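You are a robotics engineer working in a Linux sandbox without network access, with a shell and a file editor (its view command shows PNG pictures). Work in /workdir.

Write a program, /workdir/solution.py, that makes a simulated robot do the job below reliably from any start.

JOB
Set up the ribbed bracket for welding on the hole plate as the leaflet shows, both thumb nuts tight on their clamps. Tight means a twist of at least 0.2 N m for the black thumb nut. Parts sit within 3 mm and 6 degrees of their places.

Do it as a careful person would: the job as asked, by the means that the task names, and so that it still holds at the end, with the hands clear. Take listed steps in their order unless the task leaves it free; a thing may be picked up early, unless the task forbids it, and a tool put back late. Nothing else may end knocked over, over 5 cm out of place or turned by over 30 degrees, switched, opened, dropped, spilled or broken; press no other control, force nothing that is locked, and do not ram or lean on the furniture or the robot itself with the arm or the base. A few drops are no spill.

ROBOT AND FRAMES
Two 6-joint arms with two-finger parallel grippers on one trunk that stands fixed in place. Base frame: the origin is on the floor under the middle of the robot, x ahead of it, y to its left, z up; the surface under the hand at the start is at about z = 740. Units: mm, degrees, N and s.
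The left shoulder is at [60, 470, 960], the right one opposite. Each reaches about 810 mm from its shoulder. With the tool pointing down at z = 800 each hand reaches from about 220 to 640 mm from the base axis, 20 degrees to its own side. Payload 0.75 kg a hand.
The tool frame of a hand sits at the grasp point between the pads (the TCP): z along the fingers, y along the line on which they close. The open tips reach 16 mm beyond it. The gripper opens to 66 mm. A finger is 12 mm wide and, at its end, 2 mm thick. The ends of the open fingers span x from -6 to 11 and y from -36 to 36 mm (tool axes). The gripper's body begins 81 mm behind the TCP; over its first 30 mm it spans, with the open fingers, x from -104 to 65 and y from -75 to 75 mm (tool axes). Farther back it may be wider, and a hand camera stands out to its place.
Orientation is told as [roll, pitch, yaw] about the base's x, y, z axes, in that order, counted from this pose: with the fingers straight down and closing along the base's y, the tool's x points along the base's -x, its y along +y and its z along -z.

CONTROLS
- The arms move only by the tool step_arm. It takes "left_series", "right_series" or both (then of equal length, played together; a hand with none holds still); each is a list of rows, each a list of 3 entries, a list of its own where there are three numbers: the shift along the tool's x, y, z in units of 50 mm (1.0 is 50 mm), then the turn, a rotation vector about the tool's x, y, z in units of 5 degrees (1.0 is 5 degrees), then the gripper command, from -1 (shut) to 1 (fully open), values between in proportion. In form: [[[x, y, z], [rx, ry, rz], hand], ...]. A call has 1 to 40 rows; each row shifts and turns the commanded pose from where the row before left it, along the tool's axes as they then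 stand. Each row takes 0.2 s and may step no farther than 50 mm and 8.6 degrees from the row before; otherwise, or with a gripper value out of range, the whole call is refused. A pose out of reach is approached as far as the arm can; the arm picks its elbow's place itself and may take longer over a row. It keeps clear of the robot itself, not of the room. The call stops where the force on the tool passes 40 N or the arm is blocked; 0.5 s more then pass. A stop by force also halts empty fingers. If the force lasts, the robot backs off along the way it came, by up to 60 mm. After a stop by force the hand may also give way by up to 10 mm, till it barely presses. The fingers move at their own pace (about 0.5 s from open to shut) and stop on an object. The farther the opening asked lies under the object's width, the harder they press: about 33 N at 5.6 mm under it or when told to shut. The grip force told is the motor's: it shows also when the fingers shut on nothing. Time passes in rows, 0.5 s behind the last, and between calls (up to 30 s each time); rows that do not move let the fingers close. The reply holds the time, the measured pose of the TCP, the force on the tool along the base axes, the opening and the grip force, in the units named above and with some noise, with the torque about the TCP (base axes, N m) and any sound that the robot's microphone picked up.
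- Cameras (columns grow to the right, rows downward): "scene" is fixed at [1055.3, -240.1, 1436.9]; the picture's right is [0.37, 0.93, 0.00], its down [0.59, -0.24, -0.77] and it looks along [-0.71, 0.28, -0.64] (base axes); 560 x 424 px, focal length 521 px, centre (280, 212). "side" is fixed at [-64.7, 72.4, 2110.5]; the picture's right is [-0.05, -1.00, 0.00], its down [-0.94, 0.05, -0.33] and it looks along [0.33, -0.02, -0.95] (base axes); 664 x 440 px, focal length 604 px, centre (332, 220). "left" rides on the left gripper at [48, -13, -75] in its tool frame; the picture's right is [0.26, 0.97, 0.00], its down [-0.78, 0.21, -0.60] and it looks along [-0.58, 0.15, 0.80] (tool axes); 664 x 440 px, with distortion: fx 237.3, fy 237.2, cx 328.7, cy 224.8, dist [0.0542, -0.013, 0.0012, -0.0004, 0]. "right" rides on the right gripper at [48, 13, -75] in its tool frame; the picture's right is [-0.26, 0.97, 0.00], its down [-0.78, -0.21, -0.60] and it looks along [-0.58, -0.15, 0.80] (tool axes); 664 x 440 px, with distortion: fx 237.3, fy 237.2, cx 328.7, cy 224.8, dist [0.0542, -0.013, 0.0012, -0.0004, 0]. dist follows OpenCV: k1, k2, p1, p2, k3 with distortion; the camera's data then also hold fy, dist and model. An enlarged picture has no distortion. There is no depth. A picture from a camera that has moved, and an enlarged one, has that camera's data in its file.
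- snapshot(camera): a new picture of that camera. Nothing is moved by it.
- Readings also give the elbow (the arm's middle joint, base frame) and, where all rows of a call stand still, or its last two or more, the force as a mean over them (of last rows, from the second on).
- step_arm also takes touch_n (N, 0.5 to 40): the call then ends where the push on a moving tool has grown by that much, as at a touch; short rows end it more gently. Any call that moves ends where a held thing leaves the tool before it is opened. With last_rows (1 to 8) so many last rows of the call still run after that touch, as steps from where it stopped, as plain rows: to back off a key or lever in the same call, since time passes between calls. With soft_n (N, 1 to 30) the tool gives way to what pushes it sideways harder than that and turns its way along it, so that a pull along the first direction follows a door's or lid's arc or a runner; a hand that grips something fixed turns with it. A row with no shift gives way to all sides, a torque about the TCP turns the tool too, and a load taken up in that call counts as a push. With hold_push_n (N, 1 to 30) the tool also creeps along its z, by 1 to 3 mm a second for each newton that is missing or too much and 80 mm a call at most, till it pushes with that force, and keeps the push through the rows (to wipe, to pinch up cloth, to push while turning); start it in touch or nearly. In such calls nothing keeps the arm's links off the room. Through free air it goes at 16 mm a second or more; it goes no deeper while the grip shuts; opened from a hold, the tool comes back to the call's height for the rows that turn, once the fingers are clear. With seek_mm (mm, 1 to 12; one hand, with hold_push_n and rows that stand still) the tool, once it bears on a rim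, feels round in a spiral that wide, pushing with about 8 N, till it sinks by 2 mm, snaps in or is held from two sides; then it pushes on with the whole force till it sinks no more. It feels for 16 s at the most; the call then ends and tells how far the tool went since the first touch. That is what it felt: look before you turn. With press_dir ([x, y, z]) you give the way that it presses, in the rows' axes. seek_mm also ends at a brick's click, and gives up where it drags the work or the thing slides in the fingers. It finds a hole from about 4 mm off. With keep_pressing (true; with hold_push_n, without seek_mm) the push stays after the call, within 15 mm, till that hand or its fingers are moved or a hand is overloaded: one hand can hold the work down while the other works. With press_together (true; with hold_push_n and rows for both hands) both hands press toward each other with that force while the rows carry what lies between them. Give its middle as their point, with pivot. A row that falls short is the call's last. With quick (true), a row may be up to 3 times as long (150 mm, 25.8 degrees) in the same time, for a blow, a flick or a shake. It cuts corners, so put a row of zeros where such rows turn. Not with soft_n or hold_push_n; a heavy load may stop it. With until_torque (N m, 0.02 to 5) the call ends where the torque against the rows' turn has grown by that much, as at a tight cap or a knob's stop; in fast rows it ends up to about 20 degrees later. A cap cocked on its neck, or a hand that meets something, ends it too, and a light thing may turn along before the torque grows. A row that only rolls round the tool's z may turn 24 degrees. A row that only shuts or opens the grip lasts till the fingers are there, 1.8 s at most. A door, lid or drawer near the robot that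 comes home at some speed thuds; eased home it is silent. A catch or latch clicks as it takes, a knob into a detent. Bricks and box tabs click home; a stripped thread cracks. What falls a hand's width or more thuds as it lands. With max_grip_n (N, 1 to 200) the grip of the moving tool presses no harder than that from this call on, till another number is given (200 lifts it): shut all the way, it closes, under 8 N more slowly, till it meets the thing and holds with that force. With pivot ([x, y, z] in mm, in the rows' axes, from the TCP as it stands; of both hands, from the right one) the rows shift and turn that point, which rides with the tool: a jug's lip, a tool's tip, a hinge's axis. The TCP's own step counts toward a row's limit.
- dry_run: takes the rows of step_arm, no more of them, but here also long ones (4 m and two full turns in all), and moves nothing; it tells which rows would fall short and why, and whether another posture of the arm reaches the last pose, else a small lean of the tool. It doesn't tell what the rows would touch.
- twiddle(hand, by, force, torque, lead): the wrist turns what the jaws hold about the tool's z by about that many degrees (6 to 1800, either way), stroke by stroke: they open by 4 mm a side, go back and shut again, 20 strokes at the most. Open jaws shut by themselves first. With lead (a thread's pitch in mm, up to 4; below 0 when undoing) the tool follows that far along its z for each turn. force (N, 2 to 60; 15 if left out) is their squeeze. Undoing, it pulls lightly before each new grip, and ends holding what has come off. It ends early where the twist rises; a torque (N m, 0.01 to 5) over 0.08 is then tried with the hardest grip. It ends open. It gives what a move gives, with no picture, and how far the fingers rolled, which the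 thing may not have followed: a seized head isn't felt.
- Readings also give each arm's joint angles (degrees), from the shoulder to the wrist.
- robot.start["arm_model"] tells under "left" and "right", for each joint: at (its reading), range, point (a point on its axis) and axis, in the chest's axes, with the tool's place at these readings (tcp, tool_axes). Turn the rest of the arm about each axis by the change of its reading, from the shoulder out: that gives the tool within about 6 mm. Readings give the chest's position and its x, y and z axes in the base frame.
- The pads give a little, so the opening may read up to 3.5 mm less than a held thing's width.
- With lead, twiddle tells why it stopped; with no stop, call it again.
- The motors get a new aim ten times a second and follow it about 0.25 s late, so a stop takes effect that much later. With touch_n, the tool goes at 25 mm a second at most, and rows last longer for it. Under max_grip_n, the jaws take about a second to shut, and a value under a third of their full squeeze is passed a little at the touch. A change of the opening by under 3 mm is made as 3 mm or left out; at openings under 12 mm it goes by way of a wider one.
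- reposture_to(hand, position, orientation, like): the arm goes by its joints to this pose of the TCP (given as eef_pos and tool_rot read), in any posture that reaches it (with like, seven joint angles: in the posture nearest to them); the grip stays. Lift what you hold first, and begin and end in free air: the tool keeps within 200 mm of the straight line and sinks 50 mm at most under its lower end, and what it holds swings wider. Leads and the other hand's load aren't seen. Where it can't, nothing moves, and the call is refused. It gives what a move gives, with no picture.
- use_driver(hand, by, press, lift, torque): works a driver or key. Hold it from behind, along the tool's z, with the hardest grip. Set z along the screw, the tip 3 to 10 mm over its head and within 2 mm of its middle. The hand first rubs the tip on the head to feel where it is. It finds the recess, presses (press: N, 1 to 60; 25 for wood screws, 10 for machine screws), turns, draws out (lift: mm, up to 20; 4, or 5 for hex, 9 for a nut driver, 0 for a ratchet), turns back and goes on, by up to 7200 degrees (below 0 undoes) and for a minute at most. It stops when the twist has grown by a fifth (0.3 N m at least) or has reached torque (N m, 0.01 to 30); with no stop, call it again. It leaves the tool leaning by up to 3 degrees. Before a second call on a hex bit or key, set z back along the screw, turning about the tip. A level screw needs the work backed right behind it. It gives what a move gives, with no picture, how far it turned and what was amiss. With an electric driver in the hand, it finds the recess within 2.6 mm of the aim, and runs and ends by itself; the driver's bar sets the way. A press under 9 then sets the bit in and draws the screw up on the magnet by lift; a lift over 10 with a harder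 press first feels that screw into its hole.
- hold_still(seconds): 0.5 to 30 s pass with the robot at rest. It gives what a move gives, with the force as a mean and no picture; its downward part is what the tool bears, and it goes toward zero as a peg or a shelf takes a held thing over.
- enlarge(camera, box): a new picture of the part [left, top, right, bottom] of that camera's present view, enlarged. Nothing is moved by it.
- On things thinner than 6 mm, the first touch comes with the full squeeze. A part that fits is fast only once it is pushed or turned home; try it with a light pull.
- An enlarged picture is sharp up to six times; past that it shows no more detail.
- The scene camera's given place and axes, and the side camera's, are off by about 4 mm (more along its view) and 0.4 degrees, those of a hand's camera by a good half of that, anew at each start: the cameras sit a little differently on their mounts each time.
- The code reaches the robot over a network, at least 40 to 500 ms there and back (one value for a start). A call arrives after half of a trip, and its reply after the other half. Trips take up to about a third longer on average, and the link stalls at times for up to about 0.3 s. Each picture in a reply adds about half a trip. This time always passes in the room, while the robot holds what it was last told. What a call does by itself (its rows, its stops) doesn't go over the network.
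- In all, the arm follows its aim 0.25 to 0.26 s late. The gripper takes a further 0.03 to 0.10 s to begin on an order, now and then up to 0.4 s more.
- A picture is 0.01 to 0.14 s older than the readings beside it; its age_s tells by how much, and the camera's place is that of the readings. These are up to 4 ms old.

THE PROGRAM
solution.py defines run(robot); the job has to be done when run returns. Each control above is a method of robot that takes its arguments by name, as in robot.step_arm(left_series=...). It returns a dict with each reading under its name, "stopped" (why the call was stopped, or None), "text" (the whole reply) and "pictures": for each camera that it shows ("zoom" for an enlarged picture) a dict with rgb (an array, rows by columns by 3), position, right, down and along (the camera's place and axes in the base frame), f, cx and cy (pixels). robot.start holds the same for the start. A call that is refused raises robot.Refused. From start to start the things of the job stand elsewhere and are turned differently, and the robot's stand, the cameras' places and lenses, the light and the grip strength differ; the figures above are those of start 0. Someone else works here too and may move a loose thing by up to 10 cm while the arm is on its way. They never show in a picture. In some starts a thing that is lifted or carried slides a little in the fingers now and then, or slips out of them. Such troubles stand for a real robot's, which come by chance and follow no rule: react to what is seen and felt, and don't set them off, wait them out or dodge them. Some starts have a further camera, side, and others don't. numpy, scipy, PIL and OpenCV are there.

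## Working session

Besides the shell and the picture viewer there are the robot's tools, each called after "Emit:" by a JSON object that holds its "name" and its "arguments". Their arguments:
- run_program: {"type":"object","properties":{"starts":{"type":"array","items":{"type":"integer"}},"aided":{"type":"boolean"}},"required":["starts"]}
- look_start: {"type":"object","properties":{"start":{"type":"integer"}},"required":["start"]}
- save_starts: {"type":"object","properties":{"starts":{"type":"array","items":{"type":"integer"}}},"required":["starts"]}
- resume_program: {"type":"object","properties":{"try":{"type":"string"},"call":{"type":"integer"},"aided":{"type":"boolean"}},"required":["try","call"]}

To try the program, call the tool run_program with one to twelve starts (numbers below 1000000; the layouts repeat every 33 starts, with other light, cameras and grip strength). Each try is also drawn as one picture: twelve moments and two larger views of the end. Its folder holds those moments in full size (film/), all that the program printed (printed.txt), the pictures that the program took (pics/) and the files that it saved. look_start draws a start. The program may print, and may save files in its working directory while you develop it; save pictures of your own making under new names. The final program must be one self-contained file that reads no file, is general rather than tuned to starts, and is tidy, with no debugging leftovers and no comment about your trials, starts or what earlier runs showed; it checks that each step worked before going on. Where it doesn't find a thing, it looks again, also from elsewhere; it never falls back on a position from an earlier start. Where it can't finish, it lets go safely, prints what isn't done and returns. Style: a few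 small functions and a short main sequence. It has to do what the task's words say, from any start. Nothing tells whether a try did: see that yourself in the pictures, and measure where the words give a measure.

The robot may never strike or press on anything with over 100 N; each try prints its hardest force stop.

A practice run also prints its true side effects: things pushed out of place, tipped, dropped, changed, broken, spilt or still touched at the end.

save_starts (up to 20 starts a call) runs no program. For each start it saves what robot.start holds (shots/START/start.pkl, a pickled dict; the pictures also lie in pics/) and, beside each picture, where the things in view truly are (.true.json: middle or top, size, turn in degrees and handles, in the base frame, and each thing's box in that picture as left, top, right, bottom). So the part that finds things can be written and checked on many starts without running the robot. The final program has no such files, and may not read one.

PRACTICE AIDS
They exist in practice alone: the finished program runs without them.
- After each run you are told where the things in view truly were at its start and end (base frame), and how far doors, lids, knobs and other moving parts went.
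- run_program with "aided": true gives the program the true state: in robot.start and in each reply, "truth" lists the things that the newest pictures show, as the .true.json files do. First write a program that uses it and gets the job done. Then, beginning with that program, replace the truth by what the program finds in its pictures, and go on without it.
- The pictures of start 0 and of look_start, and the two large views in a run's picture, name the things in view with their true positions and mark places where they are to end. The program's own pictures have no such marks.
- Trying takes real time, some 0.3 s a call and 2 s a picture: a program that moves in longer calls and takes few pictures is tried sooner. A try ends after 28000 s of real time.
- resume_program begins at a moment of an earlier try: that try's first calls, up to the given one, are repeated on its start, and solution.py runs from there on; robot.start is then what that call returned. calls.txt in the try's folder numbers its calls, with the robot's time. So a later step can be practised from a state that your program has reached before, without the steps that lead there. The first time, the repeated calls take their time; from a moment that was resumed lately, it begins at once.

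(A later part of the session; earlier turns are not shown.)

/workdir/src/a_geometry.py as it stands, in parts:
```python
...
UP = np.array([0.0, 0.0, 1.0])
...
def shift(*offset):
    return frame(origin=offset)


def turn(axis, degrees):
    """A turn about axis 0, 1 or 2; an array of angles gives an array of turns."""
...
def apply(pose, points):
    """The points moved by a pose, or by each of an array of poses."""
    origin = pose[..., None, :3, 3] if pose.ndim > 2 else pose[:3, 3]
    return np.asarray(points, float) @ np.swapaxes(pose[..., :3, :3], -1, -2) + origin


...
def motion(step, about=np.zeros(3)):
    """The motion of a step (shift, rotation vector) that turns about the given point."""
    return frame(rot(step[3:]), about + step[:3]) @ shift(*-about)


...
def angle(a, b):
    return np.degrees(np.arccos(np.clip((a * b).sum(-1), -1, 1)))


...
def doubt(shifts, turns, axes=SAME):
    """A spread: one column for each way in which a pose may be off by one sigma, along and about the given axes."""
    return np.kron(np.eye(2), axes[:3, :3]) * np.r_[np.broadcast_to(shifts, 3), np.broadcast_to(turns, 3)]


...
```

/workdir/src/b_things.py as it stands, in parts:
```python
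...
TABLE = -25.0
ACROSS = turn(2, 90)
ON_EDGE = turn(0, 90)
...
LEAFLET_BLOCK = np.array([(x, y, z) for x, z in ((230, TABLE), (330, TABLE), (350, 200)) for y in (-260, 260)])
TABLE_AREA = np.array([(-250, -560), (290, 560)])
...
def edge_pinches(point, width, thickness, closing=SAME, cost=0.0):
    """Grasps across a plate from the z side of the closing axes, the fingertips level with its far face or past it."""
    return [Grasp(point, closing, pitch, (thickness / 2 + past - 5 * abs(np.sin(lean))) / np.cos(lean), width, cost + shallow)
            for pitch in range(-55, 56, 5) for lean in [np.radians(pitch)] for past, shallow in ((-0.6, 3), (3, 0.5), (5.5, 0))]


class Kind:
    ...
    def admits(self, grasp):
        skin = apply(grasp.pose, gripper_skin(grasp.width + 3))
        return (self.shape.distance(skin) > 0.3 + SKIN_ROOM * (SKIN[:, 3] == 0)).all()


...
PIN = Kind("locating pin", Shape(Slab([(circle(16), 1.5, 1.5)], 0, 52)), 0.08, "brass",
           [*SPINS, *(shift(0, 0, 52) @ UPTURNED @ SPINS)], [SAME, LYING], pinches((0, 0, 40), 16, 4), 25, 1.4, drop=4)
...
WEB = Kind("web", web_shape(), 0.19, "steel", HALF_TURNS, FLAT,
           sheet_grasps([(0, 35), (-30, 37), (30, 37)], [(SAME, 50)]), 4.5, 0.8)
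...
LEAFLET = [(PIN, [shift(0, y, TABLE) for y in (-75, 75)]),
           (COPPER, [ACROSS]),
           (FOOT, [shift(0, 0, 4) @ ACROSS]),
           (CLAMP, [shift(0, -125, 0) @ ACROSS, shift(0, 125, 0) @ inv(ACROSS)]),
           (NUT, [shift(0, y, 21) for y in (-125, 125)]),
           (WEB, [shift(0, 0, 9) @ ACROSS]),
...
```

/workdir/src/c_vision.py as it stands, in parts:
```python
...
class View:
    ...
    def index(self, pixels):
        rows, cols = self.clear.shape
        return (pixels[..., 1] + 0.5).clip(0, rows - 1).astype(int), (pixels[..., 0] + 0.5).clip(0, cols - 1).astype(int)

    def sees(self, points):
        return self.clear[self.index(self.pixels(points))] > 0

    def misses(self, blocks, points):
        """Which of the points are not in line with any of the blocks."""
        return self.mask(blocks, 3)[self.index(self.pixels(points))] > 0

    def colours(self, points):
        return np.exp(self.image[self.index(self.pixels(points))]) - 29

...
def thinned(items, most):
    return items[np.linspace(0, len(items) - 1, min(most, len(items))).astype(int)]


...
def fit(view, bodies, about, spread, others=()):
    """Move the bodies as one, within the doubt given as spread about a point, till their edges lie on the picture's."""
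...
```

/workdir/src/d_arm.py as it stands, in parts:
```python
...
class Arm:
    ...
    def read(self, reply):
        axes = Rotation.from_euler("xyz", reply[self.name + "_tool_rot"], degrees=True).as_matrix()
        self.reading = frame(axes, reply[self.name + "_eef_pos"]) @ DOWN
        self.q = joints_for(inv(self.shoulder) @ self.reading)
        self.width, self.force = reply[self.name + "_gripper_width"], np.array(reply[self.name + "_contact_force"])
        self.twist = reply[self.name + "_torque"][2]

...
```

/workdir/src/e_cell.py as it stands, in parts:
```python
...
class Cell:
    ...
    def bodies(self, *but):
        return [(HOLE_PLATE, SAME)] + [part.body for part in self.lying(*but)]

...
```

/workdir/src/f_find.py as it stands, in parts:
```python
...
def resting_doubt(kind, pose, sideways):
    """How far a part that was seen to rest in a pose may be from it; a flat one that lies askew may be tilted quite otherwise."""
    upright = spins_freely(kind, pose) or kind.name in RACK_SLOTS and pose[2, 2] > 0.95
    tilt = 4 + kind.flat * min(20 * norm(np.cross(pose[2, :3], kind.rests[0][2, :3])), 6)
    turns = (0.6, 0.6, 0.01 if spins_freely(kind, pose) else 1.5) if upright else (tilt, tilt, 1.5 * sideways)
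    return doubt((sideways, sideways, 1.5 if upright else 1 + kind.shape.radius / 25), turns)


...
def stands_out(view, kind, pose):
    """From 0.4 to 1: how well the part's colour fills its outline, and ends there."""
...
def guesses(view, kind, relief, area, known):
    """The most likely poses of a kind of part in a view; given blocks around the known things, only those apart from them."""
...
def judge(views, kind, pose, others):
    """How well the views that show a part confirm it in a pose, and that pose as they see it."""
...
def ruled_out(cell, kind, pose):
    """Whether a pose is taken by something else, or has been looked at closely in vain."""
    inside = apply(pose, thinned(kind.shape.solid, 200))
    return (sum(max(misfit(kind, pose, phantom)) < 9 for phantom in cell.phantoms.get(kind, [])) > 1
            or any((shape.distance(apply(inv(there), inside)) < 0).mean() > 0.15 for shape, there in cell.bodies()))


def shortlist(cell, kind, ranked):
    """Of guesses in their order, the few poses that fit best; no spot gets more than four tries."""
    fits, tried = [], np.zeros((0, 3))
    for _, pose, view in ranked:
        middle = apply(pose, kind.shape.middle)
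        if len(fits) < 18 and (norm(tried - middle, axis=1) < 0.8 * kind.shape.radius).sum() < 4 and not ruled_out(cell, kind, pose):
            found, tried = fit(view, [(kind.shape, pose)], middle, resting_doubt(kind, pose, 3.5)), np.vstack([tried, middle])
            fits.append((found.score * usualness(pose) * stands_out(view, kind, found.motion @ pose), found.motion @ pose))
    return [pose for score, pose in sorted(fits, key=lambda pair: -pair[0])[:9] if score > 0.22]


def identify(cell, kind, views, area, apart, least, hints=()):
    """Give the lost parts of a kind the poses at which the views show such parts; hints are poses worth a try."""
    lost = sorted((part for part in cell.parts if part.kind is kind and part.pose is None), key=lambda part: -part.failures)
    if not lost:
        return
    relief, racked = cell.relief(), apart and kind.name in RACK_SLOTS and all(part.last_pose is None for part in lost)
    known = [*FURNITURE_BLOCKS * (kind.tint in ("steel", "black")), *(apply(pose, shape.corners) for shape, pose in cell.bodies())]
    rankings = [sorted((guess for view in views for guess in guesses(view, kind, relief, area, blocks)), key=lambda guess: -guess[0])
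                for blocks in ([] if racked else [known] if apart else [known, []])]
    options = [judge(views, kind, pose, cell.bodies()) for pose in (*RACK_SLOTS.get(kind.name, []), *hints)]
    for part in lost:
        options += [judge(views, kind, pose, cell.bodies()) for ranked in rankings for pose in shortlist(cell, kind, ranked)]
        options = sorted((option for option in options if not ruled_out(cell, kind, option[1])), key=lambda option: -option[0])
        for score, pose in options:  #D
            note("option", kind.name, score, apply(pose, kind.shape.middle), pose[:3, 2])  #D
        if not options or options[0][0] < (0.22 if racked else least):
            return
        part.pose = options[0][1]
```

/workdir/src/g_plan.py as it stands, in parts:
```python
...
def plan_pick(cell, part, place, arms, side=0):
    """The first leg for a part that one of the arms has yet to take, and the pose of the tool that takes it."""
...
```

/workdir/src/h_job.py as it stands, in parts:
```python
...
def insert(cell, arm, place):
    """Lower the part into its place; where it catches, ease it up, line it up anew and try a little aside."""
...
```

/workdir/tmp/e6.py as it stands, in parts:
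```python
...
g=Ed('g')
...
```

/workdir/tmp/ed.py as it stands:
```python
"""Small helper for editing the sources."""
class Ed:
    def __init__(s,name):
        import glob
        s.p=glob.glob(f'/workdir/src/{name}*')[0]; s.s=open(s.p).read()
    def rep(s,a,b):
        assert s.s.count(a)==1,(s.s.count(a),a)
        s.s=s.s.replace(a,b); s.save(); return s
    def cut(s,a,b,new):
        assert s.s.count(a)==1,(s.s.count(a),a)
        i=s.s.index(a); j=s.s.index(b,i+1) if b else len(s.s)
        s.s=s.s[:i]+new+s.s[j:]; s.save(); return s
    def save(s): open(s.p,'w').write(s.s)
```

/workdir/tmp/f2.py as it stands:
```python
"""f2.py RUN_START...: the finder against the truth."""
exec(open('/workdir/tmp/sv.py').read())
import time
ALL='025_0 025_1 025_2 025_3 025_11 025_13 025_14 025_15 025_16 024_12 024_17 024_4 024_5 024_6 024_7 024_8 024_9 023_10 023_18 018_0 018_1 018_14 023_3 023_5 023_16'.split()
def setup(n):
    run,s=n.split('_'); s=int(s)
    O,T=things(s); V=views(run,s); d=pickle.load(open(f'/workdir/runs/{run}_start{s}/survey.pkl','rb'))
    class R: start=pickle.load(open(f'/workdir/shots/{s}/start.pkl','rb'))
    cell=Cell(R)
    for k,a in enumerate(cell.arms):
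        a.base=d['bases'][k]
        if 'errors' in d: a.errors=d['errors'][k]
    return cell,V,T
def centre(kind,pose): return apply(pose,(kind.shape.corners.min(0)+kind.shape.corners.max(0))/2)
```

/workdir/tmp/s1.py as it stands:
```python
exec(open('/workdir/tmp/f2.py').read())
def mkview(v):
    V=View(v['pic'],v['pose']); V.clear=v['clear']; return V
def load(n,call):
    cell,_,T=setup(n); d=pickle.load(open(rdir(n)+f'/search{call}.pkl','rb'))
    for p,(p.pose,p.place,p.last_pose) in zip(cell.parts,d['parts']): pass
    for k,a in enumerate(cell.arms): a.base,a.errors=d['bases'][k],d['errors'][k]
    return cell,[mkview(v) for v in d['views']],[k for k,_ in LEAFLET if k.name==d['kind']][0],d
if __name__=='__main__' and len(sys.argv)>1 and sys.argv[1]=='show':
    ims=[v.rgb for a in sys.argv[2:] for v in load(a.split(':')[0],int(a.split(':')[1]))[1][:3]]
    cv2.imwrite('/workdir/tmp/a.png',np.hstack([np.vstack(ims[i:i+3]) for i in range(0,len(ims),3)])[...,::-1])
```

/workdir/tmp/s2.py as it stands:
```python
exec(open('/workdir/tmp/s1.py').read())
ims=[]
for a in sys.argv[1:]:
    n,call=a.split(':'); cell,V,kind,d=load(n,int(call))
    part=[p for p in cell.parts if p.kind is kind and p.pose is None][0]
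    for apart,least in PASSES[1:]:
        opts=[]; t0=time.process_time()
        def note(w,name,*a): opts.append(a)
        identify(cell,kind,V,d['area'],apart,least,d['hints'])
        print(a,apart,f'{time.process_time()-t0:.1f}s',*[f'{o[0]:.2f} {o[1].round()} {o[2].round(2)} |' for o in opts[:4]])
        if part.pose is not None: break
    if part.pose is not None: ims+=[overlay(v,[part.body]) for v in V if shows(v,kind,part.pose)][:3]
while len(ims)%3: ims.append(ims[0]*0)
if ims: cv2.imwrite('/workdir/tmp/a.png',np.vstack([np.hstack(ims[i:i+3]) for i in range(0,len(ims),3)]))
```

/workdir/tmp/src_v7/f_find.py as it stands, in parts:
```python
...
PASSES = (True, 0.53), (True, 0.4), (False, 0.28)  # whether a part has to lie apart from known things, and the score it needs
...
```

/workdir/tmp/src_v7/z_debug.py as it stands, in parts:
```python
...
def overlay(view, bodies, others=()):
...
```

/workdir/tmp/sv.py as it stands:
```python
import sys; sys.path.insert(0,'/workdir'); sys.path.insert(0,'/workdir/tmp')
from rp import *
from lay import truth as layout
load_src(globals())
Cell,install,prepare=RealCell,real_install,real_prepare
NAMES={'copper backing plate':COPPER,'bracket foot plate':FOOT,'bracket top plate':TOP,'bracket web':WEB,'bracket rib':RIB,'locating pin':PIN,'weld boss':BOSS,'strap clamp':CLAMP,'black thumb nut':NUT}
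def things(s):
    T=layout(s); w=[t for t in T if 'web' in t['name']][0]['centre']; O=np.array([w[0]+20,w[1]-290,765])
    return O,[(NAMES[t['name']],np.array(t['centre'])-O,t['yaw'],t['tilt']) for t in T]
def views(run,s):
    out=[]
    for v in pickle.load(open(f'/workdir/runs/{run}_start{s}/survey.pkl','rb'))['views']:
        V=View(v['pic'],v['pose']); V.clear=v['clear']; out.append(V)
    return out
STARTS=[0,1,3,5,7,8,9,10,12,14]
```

View /workdir/tmp/a.png

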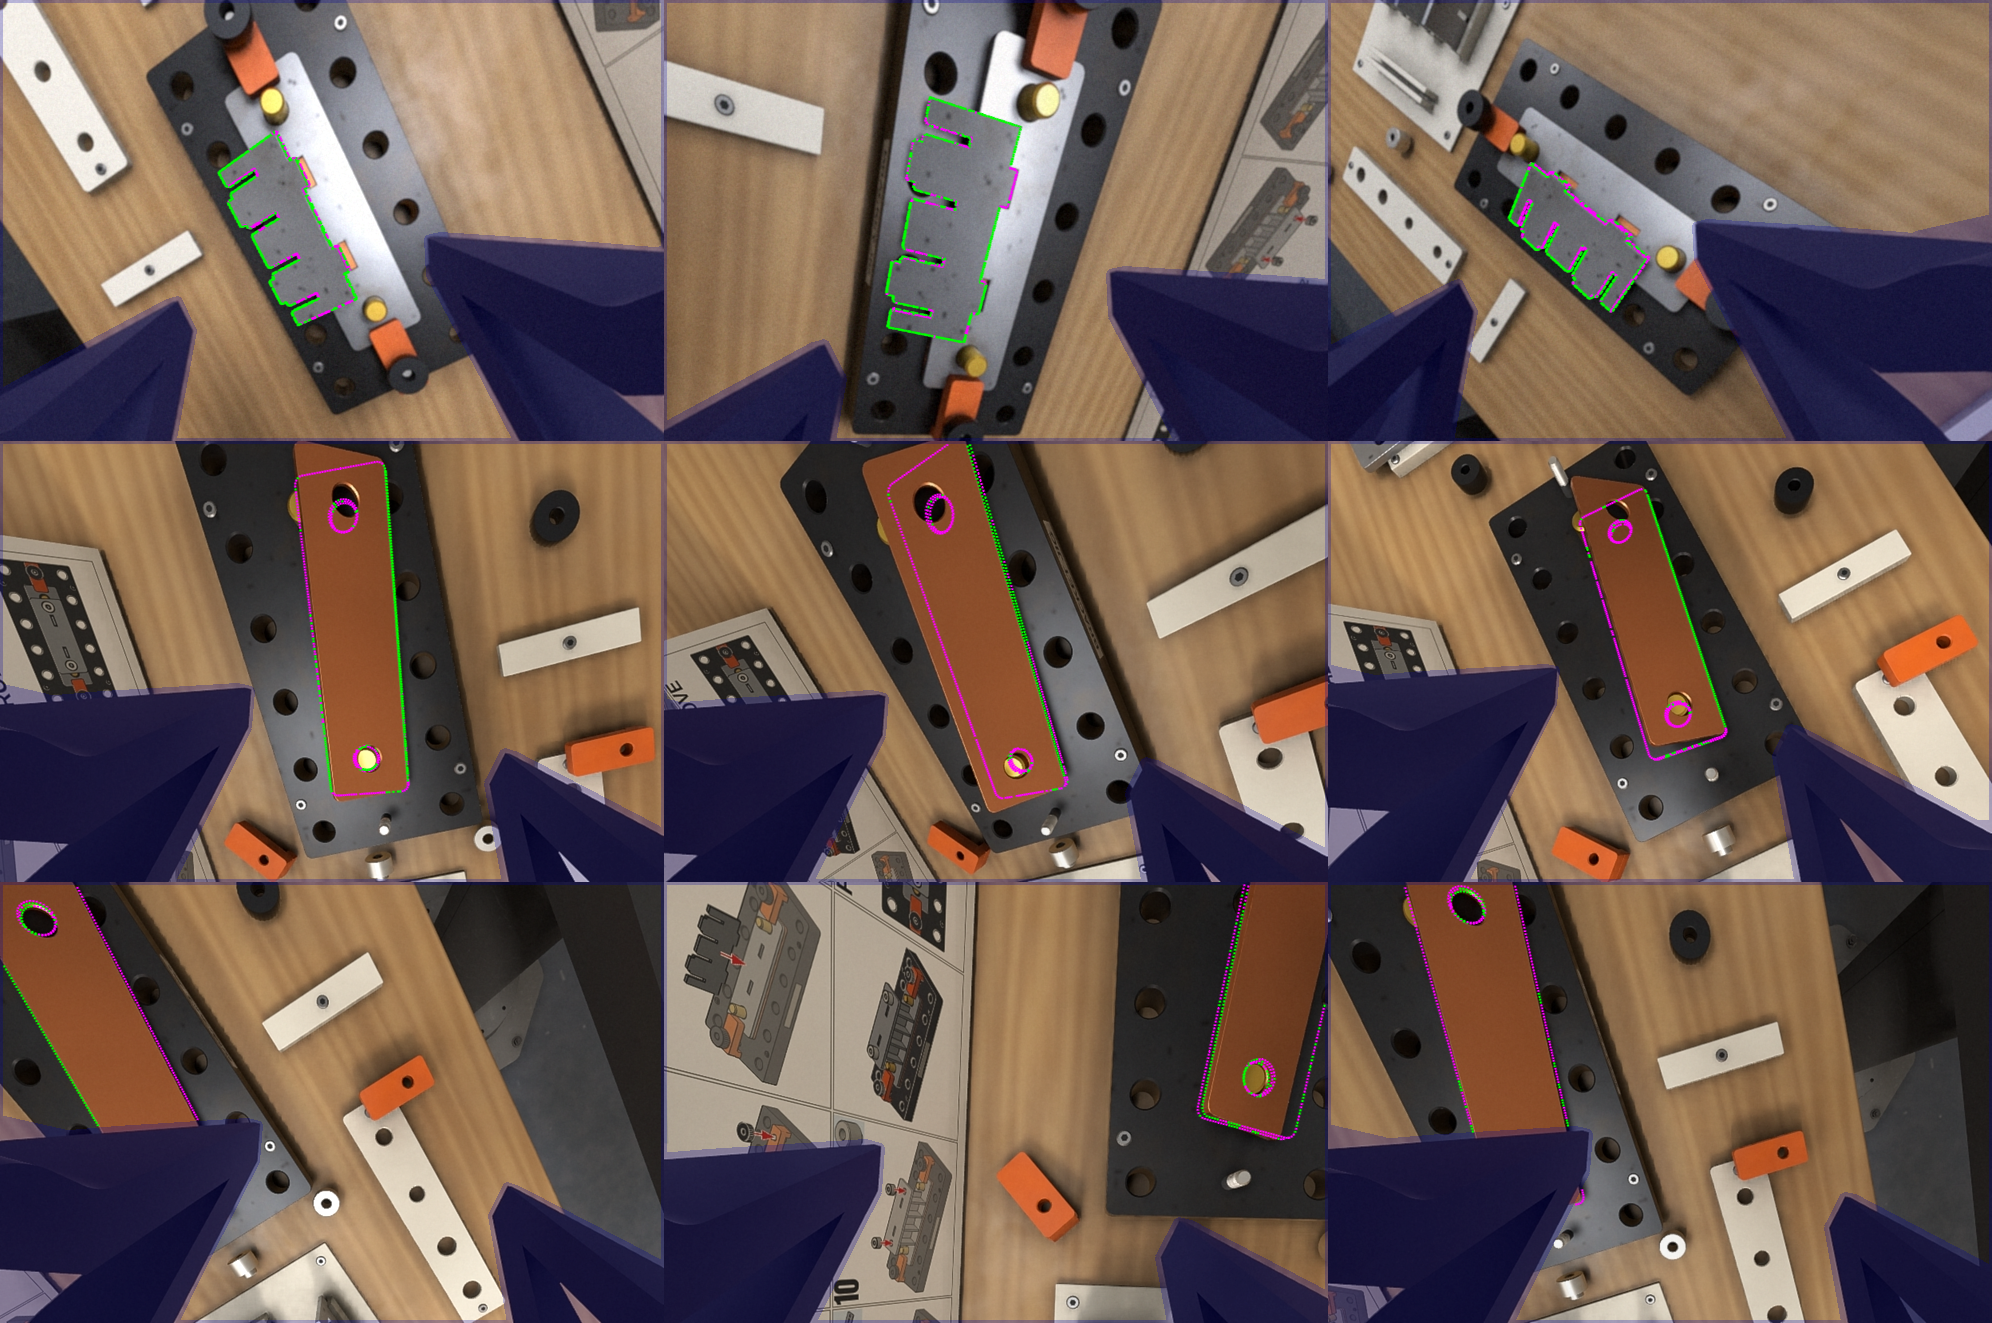

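```bash
cd /workdir; cat > tmp/s3.py <<'EOF'
exec(open('/workdir/tmp/s1.py').read())
cell,V,kind,d=load('029_28',260)
def note(*a): pass
best=(0,None)
for roll in range(15,50,5):
  for z in (15,20,25):
    pose=shift(-13,1,z)@turn(2,82)@turn(0,-roll)@shift(0,0,-2)
    for v in V[:2]:
        f=fit(v,[(kind.shape,pose)],apply(pose,kind.shape.middle),doubt((3,3,3),(3,3,3)))
        s,p=judge(V,kind,f.motion@pose,cell.bodies())
        if s>best[0]: best=s,p; print(roll,z,round(s,2),apply(p,kind.shape.middle),p[:3,2],p[:3,0])
relief=cell.relief()
R=sorted((g for v in V for g in guesses(v,kind,relief,d['area'],[])),key=lambda g:-g[0])
for s,p,v in R[:20]:
    f=fit(v,[(kind.shape,p)],apply(p,kind.shape.middle),resting_doubt(kind,p,3.5))
    print(V.index(v),round(s,2),apply(p,kind.shape.middle).round(),p[:3,2],p[:3,0],ruled_out(cell,kind,p),'->',round(f.score,2), apply(f.motion@p,kind.shape.middle).round(),(f.motion@p)[:3,2])
EOF
export OMP_NUM_THREADS=1; time python3 tmp/s3.py
```

```text
15 15 0.38 [-13.39   2.09  21.74] [-0.36  0.07  0.93] [ 0.17  0.99 -0.01]
15 15 0.46 [-14.31   1.15  23.81] [-0.39  0.01  0.92] [0.15 0.99 0.05]
15 20 0.47 [-14.07   1.43  23.06] [-0.37  0.03  0.93] [0.16 0.99 0.03]
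20 15 0.67 [-13.53   0.74  22.46] [-0.55  0.04  0.84] [0.15 0.99 0.05]
20 25 0.67 [-13.54   0.74  22.47] [-0.55  0.04  0.84] [0.15 0.99 0.05]
0 0.47 [-14.   1.  29.] [0. 0. 1.] [0.13 0.99 0.  ] False -> 0.35 [-10.   3.   2.] [ 0.03 -0.04  1.  ]
0 0.47 [-14.   1.  17.] [-0.05  0.15  0.99] [ 0.13  0.98 -0.14] False -> 0.34 [-10.   2.   1.] [ 0.   -0.04  1.  ]
0 0.43 [-14.  -5.  28.] [0. 0. 1.] [0.13 0.99 0.  ] False -> 0.34 [-10.   2.  13.] [0.   0.11 0.99]
0 0.43 [-14.  -5.  17.] [-0.05  0.15  0.99] [ 0.13  0.98 -0.14] False -> 0.28 [-10.   1.   1.] [ 0.01 -0.04  1.  ]
1 0.43 [-14.  -5.  28.] [0. 0. 1.] [0.13 0.99 0.  ] False -> 0.58 [-13.   0.  22.] [-0.33  0.    0.94]
1 0.43 [-14.  -5.  17.] [-0.05  0.15  0.99] [ 0.13  0.98 -0.14] False -> 0.49 [-12.   2.  19.] [-0.31  0.04  0.95]
2 0.41 [-14.   1.  29.] [0. 0. 1.] [0.13 0.99 0.  ] False -> 0.35 [-12.  -7.   2.] [0.12 0.01 0.99]
2 0.41 [-14.   1.  17.] [-0.05  0.15  0.99] [ 0.13  0.98 -0.14] False -> 0.46 [-13.  -4.   9.] [-0.39  0.08  0.92]
1 0.39 [-20.   1.  28.] [0. 0. 1.] [0.13 0.99 0.  ] False -> 0.57 [-13.   0.  23.] [-0.33 -0.    0.94]
1 0.39 [-20.   1.  18.] [-0.41 -0.01  0.91] [0.13 0.99 0.07] False -> 0.86 [-13.   0.  22.] [-0.51  0.03  0.86]
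2 0.31 [-14.  -5.  28.] [0. 0. 1.] [0.13 0.99 0.  ] False -> 0.37 [-12.  -8.   3.] [0.06 0.05 1.  ]
2 0.31 [-14.  -5.  17.] [-0.05  0.15  0.99] [ 0.13  0.98 -0.14] False -> 0.4 [-12.  -8.   2.] [-0.19  0.07  0.98]
2 0.3 [-20.  -5.   2.] [0. 0. 1.] [0.26 0.97 0.  ] False -> 0.45 [-12.  -8.  -5.] [-0.02 -0.03  1.  ]
1 0.29 [-14.   1.  25.] [0. 0. 1.] [0.26 0.97 0.  ] False -> 0.55 [-13.   2.  21.] [-0.26  0.04  0.96]
1 0.29 [-14.   1.  14.] [-0.39  0.11  0.91] [0.26 0.97 0.  ] False -> 0.86 [-13.   0.  22.] [-0.51  0.03  0.86]
0 0.28 [-14.   7.   2.] [0. 0. 1.] [0.26 0.97 0.  ] False -> 0.47 [-9.  5. -3.] [-0.02 -0.09  1.  ]
0 0.25 [-32. -83.  29.] [0. 0. 1.] [0.26 0.97 0.  ] False -> 0.24 [-22. -79.   0.] [ 0.02 -0.    1.  ]
0 0.25 [-32. -83.  16.] [-0.45  0.12  0.88] [0.26 0.97 0.  ] False -> 0.34 [-26. -82.  13.] [-0.51  0.04  0.86]
1 0.23 [-20. -17.  29.] [0. 0. 1.] [0.26 0.97 0.  ] False -> 0.44 [-16. -15.  23.] [-0.26  0.03  0.97]
1 0.23 [-20. -17.  16.] [-0.04 -0.13  0.99] [0.26 0.96 0.14] False -> 0.46 [-12.   0.  19.] [-0.31  0.04  0.95]
real	0m11.463s
user	0m11.373s
sys	0m0.080s
```

```bash
cd /workdir; cat > tmp/e6.py <<'EOF'
import sys; sys.path.insert(0,'/workdir/tmp')
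from ed import Ed
f=Ed('f')
f.rep('''def shortlist(cell, kind, ranked):
    """Of guesses in their order, the few poses that fit best; no spot gets more than four tries."""''','''def shortlist(cell, kind, ranked, most):
    """Of guesses in their order, the few poses that fit best; no spot gets more than so many tries."""''')
f.rep('if len(fits) < 18 and (norm(tried - middle, axis=1) < 0.8 * kind.shape.radius).sum() < 4 and','if len(fits) < 10 + 2 * most and (norm(tried - middle, axis=1) < 0.8 * kind.shape.radius).sum() < most and')
f.rep('''for ranked in rankings for pose in shortlist(cell, kind, ranked)]''','''for ranked, most in zip(rankings, (4, 20 if kind.flat else 6))
                    for pose in shortlist(cell, kind, ranked, most)]''')
EOF
python3 tmp/e6.py; export OMP_NUM_THREADS=1; python3 tmp/s2.py 029_20:564 029_20:616 029_28:260 029_28:311 029_28:87 029_28:133 029_23:345 029_22:294; cat tmp/f5.py
```

```text
029_20:564 True 1.0s 0.22 [-21. 289.   8.] [-0. -0.  1.] | 0.21 [-1. -0. 32.] [-0.05 -0.01  1.  ] | 0.16 [ 2.  0. 51.] [ 0.15 -0.06  0.99] |
029_20:564 False 8.3s 0.42 [-31.   1.  11.] [-0.98  0.02 -0.21] | 0.42 [-31.   1.  11.] [-0.97  0.02 -0.22] | 0.41 [-31.   1.  11.] [-0.98  0.02 -0.21] | 0.41 [-31.   1.  11.] [-0.98  0.02 -0.2 ] |
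029_20:616 True 7.9s 0.35 [ 75. 254. -17.] [-1.   -0.    0.01] | 0.33 [ 75. 253. -16.] [-1.    0.01  0.04] | 0.31 [ 74. 328. -15.] [-0.99  0.    0.12] | 0.30 [ 74. 329. -19.] [-1.    0.   -0.01] |
029_20:616 False 23.9s 0.47 [-32.   1.  11.] [-0.96  0.03 -0.27] | 0.46 [-32.   1.  10.] [-0.97  0.03 -0.23] | 0.46 [-32.   1.  10.] [-0.97  0.03 -0.23] | 0.46 [-32.   1.  11.] [-0.97  0.03 -0.25] |
029_28:260 True 0.6s 0.11 [-0.  3.  6.] [ 0.   -0.01  1.  ] | 0.10 [ 2.  9. 66.] [-0.02  0.06  1.  ] |
029_28:260 False 3.9s 0.66 [-13.   1.  22.] [-0.55  0.05  0.84] | 0.62 [-13.   1.  22.] [-0.52  0.04  0.85] | 0.46 [-14.   1.  23.] [-0.35  0.02  0.94] | 0.44 [-14.   1.  24.] [-0.33  0.02  0.94] |
029_28:311 True 3.6s 0.33 [-135.  228.  -18.] [0.01 0.01 1.  ] | 0.28 [-147.  228.  -15.] [0.09 0.06 0.99] | 0.28 [-146.  228.  -14.] [0.12 0.03 0.99] | 0.23 [-136.  269.  -21.] [-0.01 -0.02  1.  ] |
029_28:311 False 9.0s 0.68 [-13.   1.  23.] [-0.55  0.05  0.83] | 0.64 [-13.   1.  22.] [-0.54  0.05  0.84] | 0.56 [-10.  -0.   5.] [ 0.04 -0.04  1.  ] | 0.55 [-10.  -0.   5.] [ 0.03 -0.04  1.  ] |
029_28:87 True 2.3s 0.24 [187. -50.   2.] [-0.98  0.03 -0.22] | 0.23 [194. -92. -31.] [ 0.21 -0.97 -0.14] | 0.21 [182. -47.  -2.] [1.   0.02 0.  ] | 0.21 [182. -47.  -3.] [ 1.    0.03 -0.01] |
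029_28:87 False 4.5s 0.23 [ 175. -101.   -2.] [ 0.23 -0.96 -0.13] | 0.23 [193. -92. -32.] [ 0.21 -0.97 -0.13] | 0.22 [ 176. -101.    1.] [ 0.11 -0.99 -0.07] | 0.22 [186. -51.   2.] [-0.98  0.04 -0.22] |
029_28:133 True 5.0s 0.41 [ 17. 168. -13.] [-0.03 -1.   -0.  ] | 0.37 [ 17. 168. -14.] [-0.09 -1.   -0.03] | 0.36 [ 17. 169. -14.] [-0.03 -1.   -0.07] | 0.33 [ 16. 168. -13.] [-0.12 -0.99  0.08] |
029_23:345 True 1.8s 0.74 [-156. -151.  -14.] [-0.01 -0.18  0.98] | 0.65 [-156. -151.  -14.] [ 0.   -0.13  0.99] | 0.49 [-155. -149.  -14.] [-0.04 -0.36  0.93] | 0.45 [-156. -157.  -16.] [-0.01  0.22  0.98] |
029_22:294 True 1.8s 0.76 [-149.   73.  -11.] [ 0.01 -0.    1.  ] | 0.70 [-149.   74.  -11.] [ 0.01 -0.04  1.  ] | 0.66 [-149.   74.  -12.] [-0.01 -0.07  1.  ] | 0.64 [-149.   68.  -11.] [0.   0.05 1.  ] |
exec(open('/workdir/tmp/f2.py').read())
sets=[a for a in sys.argv[1:] if '_' in a] or (ALL[int(sys.argv[1])::2])
for n in sets:
    cell,V,T=setup(n); opts={}; t0=time.process_time(); late=set()
    def note(w,name,*a): opts.setdefault(name,[]).append(a)
    for apart,least in PASSES:
        for kind in SEARCH_ORDER:
            if least<.5 and any(p.kind is kind and p.pose is None for p in cell.parts): late.add(kind)
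            identify(cell,kind,V,TABLE_AREA,apart,least)
    line=[]
    for kind in SEARCH_ORDER:
        tr=np.array([c for k,c,_,_ in T if k is kind]); out=[]
        for p in cell.parts:
            if p.kind is kind:
                if p.pose is None: out.append('LOST'); continue
                c=centre(kind,p.pose); e=norm(tr-c,axis=1).min(); sc=[o[0] for o in opts[kind.name] if norm(o[1]-p.middle)<.01][0]
                out.append(tuple(round(float(x),2) for x in(sc,e,p.pose[2,2])))
        false=max([o[0] for o in opts[kind.name] if norm(tr-o[1],axis=1).min()>15]+[0])
        bad=any(o=="LOST" or o[1]>9 for o in out) or sum(o[2]<.9 for o in out)!=sum(k is kind and t==90 for k,_,_,t in T)
        line.append(f"{kind.name.split()[-1 if 'plate' not in kind.name else 0][:4]}{'*'*(kind in late)} "+(f"BAD{out}" if bad else f"{min(o[0] for o in out):.2f}")+f"/{false:.2f}"[:5])
    print(n,f'{time.process_time()-t0:.0f}s',' '.join(line).replace('0.','.'),flush=True)
```

```bash
cd /workdir; cat tmp/f6.py; export OMP_NUM_THREADS=1
A=$(ls -d runs/02[569]_start*/survey.pkl | sed 's#runs/##; s#_start#_#; s#/survey.pkl##'); echo $A | wc -w
A1=$(echo $A | tr ' ' '\n' | awk 'NR%2==1'); A2=$(echo $A | tr ' ' '\n' | awk 'NR%2==0')
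(python3 tmp/f5.py $A1 > tmp/f5a.txt 2>&1 &); python3 tmp/f5.py $A2 > tmp/f5b.txt 2>&1; sleep 20; cat tmp/f5a.txt tmp/f5b.txt
```

```text
"""cache the poses that the finder gives for all but the bosses"""
exec(open('/workdir/tmp/f2.py').read())
import os
S='025_0 025_1 025_2 025_3 026_4 026_5 026_6 026_7 026_8 024_9 026_10 026_11 024_12 025_13 026_14 025_15 025_16 024_17 023_18 029_20 029_21 029_22 029_23 029_24 029_25 029_26 029_27 029_28 026_1 023_10'.split()
def note(*a): pass
if __name__=='__main__' and sys.argv[0].endswith('f6.py'):
  for n in S[int(sys.argv[1])::2]:
    cell,V,T=setup(n)
    for (apart,least),kind in itertools.product(PASSES,SEARCH_ORDER[:-1]): identify(cell,kind,V,TABLE_AREA,apart,least)
    pickle.dump([p.pose for p in cell.parts],open(rdir(n)+'/found.pkl','wb'))
27
025_0 34s web .41/.00 rib .41/.00 foot .70/.35 top .65/.39 copp .74/.30 clam .60/.21 pin .64/.19 nut .69/.33 boss* .39/.23
025_11 29s web .38/.00 rib .48/.00 foot .66/.53 top .62/.44 copp .75/.19 clam .74/.24 pin .77/.19 nut .67/.38 boss* .46/.35
025_14 25s web .47/.00 rib .41/.00 foot .77/.51 top .72/.43 copp .76/.32 clam .68/.31 pin .71/.30 nut .67/.28 boss .58/.23
025_16 23s web .44/.00 rib .42/.00 foot .73/.50 top .74/.43 copp .78/.40 clam .68/.23 pin* BAD[(.7, 3.6, 1.0), 'LOST']/.28 nut .66/.19 boss .54/.24
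025_3 24s web .39/.00 rib .36/.00 foot .64/.47 top .65/.39 copp .66/.24 clam .68/.37 pin .60/.21 nut .59/.31 boss* .45/.39
026_10 40s web .42/.00 rib .44/.00 foot .73/.40 top .75/.48 copp .76/.34 clam .75/.29 pin .79/.22 nut .72/.32 boss* .52/.31
026_14 29s web .35/.00 rib .46/.00 foot .75/.40 top .75/.42 copp .80/.39 clam .70/.32 pin .75/.17 nut .75/.28 boss .57/.25
026_5 29s web .38/.00 rib .38/.00 foot .74/.42 top .64/.43 copp .73/.26 clam .67/.21 pin .72/.19 nut .68/.37 boss .53/.27
026_7 37s web .37/.00 rib .34/.00 foot .68/.45 top .74/.39 copp .72/.00 clam .67/.26 pin* .52/.00 nut .68/.35 boss* .47/.31
029_20 34s web .43/.00 rib .37/.00 foot .70/.44 top .72/.43 copp .69/.21 clam .72/.32 pin .68/.18 nut .66/.25 boss* .53/.30
029_22 39s web .47/.00 rib .40/.00 foot .79/.36 top .73/.36 copp .77/.06 clam .71/.31 pin .61/.17 nut .66/.18 boss .54/.18
029_24 48s web .38/.00 rib .41/.00 foot .69/.38 top .76/.36 copp .63/.37 clam .62/.35 pin .63/.22 nut .67/.31 boss* .46/.25
029_26 50s web .37/.00 rib .39/.00 foot .74/.42 top .76/.47 copp .71/.35 clam .72/.21 pin .71/.21 nut .78/.27 boss* .31/.28
025_1 28s web .39/.00 rib .37/.00 foot .72/.46 top .68/.48 copp .69/.00 clam .60/.25 pin .66/.20 nut .63/.42 boss* .42/.24
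025_13 28s web .45/.00 rib .40/.00 foot .67/.48 top .71/.42 copp .73/.25 clam .70/.29 pin .65/.21 nut .68/.23 boss* .48/.26
025_15 30s web .43/.00 rib .39/.00 foot .75/.46 top .71/.46 copp .75/.27 clam .71/.39 pin .67/.29 nut .66/.33 boss* .50/.27
025_2 25s web .40/.00 rib .45/.00 foot .76/.47 top .80/.42 copp .80/.19 clam .65/.36 pin .71/.18 nut .72/.33 boss .54/.28
026_1 38s web .41/.00 rib .35/.00 foot .77/.49 top .69/.39 copp .71/.00 clam .67/.23 pin .69/.22 nut .74/.25 boss* .45/.28
026_11 42s web .37/.00 rib .41/.00 foot .65/.49 top .71/.39 copp .79/.00 clam .75/.31 pin .77/.21 nut .69/.32 boss* .44/.25
026_4 32s web .37/.00 rib .41/.00 foot .74/.50 top .79/.43 copp .76/.00 clam .69/.28 pin .77/.23 nut .72/.37 boss .58/.27
026_6 34s web .40/.00 rib .40/.00 foot .70/.37 top .70/.40 copp .78/.19 clam .72/.39 pin .70/.24 nut .69/.36 boss .56/.29
026_8 51s web .39/.00 rib .41/.00 foot .81/.46 top .75/.38 copp .63/.18 clam .70/.28 pin .66/.21 nut .67/.29 boss* .46/.22
029_21 40s web .41/.00 rib .40/.00 foot .68/.50 top .70/.35 copp .65/.31 clam .65/.29 pin .72/.20 nut .69/.27 boss* .50/.26
029_23 37s web .43/.00 rib .38/.00 foot .75/.34 top .66/.35 copp .76/.00 clam* .42/.20 pin .56/.23 nut .69/.33 boss .57/.30
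029_25 35s web .37/.00 rib .36/.00 foot .71/.41 top .78/.40 copp .74/.21 clam .72/.24 pin .63/.19 nut .67/.22 boss* .52/.25
029_27 39s web .38/.00 rib .38/.00 foot .69/.49 top .73/.40 copp .75/.33 clam .70/.25 pin .60/.15 nut .67/.28 boss* .50/.21
```

```bash
cd /workdir; export OMP_NUM_THREADS=1; cat > tmp/s4.py <<'EOF'
exec(open('/workdir/tmp/f2.py').read())
for s in range(33):
    try: O,T=things(s)
    except Exception as e: print(s,e); continue
    far=[(k.name,c.round().tolist(),t) for k,c,_,t in T if c[0]>130]
    if far: print(s,far)
cell,V,T=setup('025_16'); print([(c,t) for k,c,_,t in T if k is PIN])
def note(w,name,*a): print(np.round(a[0],2),a[1].round())
for apart,least in PASSES: identify(cell,PIN,V,TABLE_AREA,apart,least); print('--')
EOF
python3 tmp/s4.py; cat tmp/f5a.txt | tail -2
```

```text
1 [('top plate', [184.0, -313.0, -22.0], 0)]
3 [('locating pin', [133.0, 462.0, 1.0], 0), ('weld boss', [138.0, 167.0, -15.0], 0)]
5 [('locating pin', [193.0, 275.0, 1.0], 0), ('weld boss', [158.0, 61.0, -15.0], 0), ('thumb nut', [143.0, -225.0, -17.0], 0)]
6 [('locating pin', [148.0, 391.0, 1.0], 0)]
7 [('weld boss', [224.0, 235.0, -15.0], 0)]
8 [('locating pin', [184.0, 392.0, 1.0], 0)]
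9 [('locating pin', [146.0, 43.0, 1.0], 0), ('weld boss', [160.0, 272.0, -15.0], 0), ('weld boss', [183.0, 327.0, -15.0], 0)]
10 [('weld boss', [194.0, 274.0, -15.0], 0)]
13 [('thumb nut', [166.0, -6.0, -17.0], 0)]
16 [('locating pin', [135.0, 321.0, 1.0], 0), ('weld boss', [164.0, 200.0, -15.0], 0)]
18 [('locating pin', [193.0, 421.0, 1.0], 0)]
21 [('thumb nut', [133.0, -8.0, -17.0], 0)]
22 [('strap clamp', [131.0, -113.0, -18.0], 11), ('locating pin', [147.0, 79.0, 1.0], 0)]
23 [('locating pin', [142.0, 244.0, 1.0], 0)]
24 [('top plate', [140.0, -336.0, -13.0], 12), ('weld boss', [173.0, 326.0, -15.0], 0)]
26 [('weld boss', [196.0, 312.0, -15.0], 0)]
28 [('top plate', [133.0, -344.0, -12.0], 0), ('locating pin', [173.0, 390.0, 1.0], 0)]
31 [('weld boss', [164.0, 185.0, -15.0], 0)]
[(array([ 83., 466.,   1.]), 0), (array([135., 321.,   1.]), 0)]
0.7 [ 82. 469.  -1.]
0.7 [ 82. 469.  -1.]
0.29 [ 77. 487. -20.]
0.28 [ 77. 487. -20.]
0.24 [146. 327.  -9.]
0.24 [146. 327.  -9.]
0.16 [-117. -326.  -23.]
0.24 [146. 327.  -9.]
0.24 [146. 327.  -9.]
0.24 [146. 327.  -9.]
0.16 [-117. -326.  -23.]
0.14 [-114. -291.  -12.]
0.06 [153. 328. -15.]
--
0.16 [-117. -326.  -23.]
0.15 [-114. -291.  -12.]
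0.06 [146. 327. -16.]
--
0.16 [-117. -326.  -22.]
--
029_26 50s web .37/.00 rib .39/.00 foot .74/.42 top .76/.47 copp .71/.35 clam .72/.21 pin .71/.21 nut .78/.27 boss* .31/.28
029_28 52s web .39/.00 rib .38/.00 foot .68/.45 top .68/.48 copp .84/.26 clam .67/.21 pin .68/.19 nut .71/.25 boss* .34/.29
```

```bash
cd /workdir; export OMP_NUM_THREADS=1; cat > tmp/s5.py <<'EOF'
exec(open('/workdir/tmp/f2.py').read())
cell,V,T=setup('025_16'); c=np.array([135.,321,1]); pose=shift(135,321,-25)
print(judge(V,PIN,pose,cell.bodies())[0]); ims=[]
relief=cell.relief(); known=[apply(p,s.corners) for s,p in cell.bodies()]
for i,v in enumerate(V):
    s=v.sees(apply(pose,thinned(PIN.shape.solid,80))).mean()
    if s>.2:
        f=fit(v,[(PIN.shape,pose)],c,doubt(2,.3)); 
        print(i,s,round(f.score,2),stands_out(v,PIN,f.motion@pose),v.sees(np.array([[135,321,-25.]])),v.misses([LEAFLET_BLOCK],np.array([[135,321,-25.],c])),v.colours(c[None]),[(round(g[0],2),g[1][:3,3].round()) for g in guesses(v,PIN,relief,TABLE_AREA,known)][:3])
        ims.append(overlay(v,[(PIN.shape,f.motion@pose)]))
while len(ims)%2: ims.append(ims[0]*0)
cv2.imwrite('/workdir/tmp/a.png',np.vstack([np.hstack(ims[i:i+2]) for i in range(0,len(ims),2)]))
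EOF
python3 tmp/s5.py; grep -E "found|option locating" runs/025_start16/log.txt | head -5 | cut -c1-400
```

```text
0.3311866262825249
2 0.5 0.86 1.0 [ True] [ True  True] [[138.34  85.83  21.14]] []
4 1.0 0.67 0.55 [ True] [ True  True] [[255.84 255.93 240.76]] [(np.float64(0.6), array([ 83., 469., -25.])), (np.float64(0.34), array([ 84., 462., -17.])), (np.float64(0.33), array([ 70., 512., -17.]))]
[56 t109 cpu29] option locating pin 0.74 [ 81.8  468.82  -0.84] [ 0.   -0.01  1.  ]
[56 t109 cpu29] option locating pin 0.74 [ 81.84 468.85  -0.89] [-0.   -0.01  1.  ]
[56 t109 cpu29] option locating pin 0.73 [ 81.82 468.77  -0.74] [-0. -0.  1.]
[56 t109 cpu29] option locating pin 0.72 [ 81.79 468.75  -0.58] [-0. -0.  1.]
[56 t109 cpu29] option locating pin 0.38 [133.84 322.66   1.83] [-0.  0.  1.]
```

View /workdir/tmp/a.png

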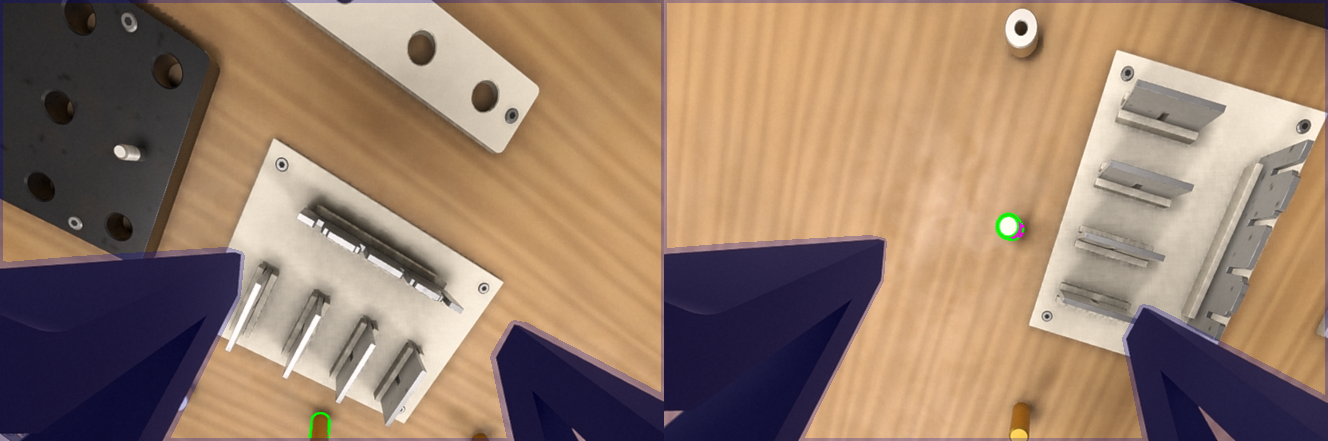

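```bash
cd /workdir; export OMP_NUM_THREADS=1; cat > tmp/s6.py <<'EOF'
exec(open('/workdir/tmp/s1.py').read())
cell,V,kind,d=load('029_20',564)
def note(*a): pass
part=[p for p in cell.parts if p.kind is WEB][0]
base=WEB.grasps
place=LEAFLET[5][1][0]
for z in (53,54,55,56):
    G=[g for x in (-32,32) for cl in (ACROSS,inv(ACROSS)) for side in (0,180) for g in edge_pinches((x,0,z),20,4,ON_EDGE@turn(0,side)@cl,cost=3)]
    A=[g for g in G if WEB.admits(g)]
    print(z,len(G),len(A),sorted({(round(angle(g.pose[:3,2],-UP)),g.cost) for g in A if angle(g.pose[:3,2],-UP)<60}))
    WEB.grasps=base+A; WEB.costs=np.array([g.cost for g in WEB.grasps]); out=[]
    for pose in [shift(-130,-120,TABLE)@turn(2,y)@WEB.rests[0] for y in range(0,360,45)]+[shift(-31,1,11)@turn(1,-14)@turn(2,-90)@shift(0,0,-2)@WEB.rests[0]]:
        part.pose=pose; leg,tool=plan_pick(cell,part,place,cell.arms)
        out.append((round(float(leg.cost),1),leg.then,leg.grasp and leg.grasp.width))
    print(out, pose[:3,2])
EOF
time python3 tmp/s6.py
```

```text
53 552 88 [(35, 3.5), (35, 6), (40, 3.5), (40, 6), (45, 6), (50, 6), (55, 6), (60, 6)]
[(11.9, 'fit', 20), (12.0, 'fit', 20), (31.9, 'set down', 50), (31.9, 'set down', 50), (11.9, 'fit', 20), (11.6, 'fit', 20), (11.8, 'fit', 20), (31.9, 'set down', 50), (11.9, 'fit', 20)] [-0.97 -0.   -0.24]
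54 552 124 [(35, 3.5), (35, 6), (40, 3.5), (40, 6), (45, 6), (50, 6), (55, 6), (60, 6)]
[(11.9, 'fit', 20), (11.8, 'fit', 20), (31.8, 'set down', 50), (31.8, 'set down', 50), (11.9, 'fit', 20), (11.5, 'fit', 20), (11.6, 'fit', 20), (31.8, 'set down', 50), (12.1, 'fit', 20)] [-0.97 -0.   -0.24]
55 552 148 [(35, 3.5), (35, 6), (40, 3.5), (40, 6), (45, 6), (50, 6), (55, 6), (60, 6)]
[(11.9, 'fit', 20), (11.8, 'fit', 20), (31.8, 'set down', 50), (31.8, 'set down', 50), (11.9, 'fit', 20), (11.5, 'fit', 20), (11.6, 'fit', 20), (31.8, 'set down', 50), (12.3, 'fit', 20)] [-0.97 -0.   -0.24]
56 552 260 [(35, 3.5), (35, 6), (40, 3.5), (40, 6), (45, 3.5), (45, 6), (50, 3.5), (50, 6), (55, 3.5), (55, 6), (60, 6)]
[(11.8, 'fit', 20), (11.7, 'fit', 20), (31.8, 'set down', 50), (31.8, 'set down', 50), (11.9, 'fit', 20), (11.5, 'fit', 20), (11.6, 'fit', 20), (31.8, 'set down', 50), (12.6, 'fit', 20)] [-0.97 -0.   -0.24]
real	0m26.353s
user	0m26.255s
sys	0m0.080s
```

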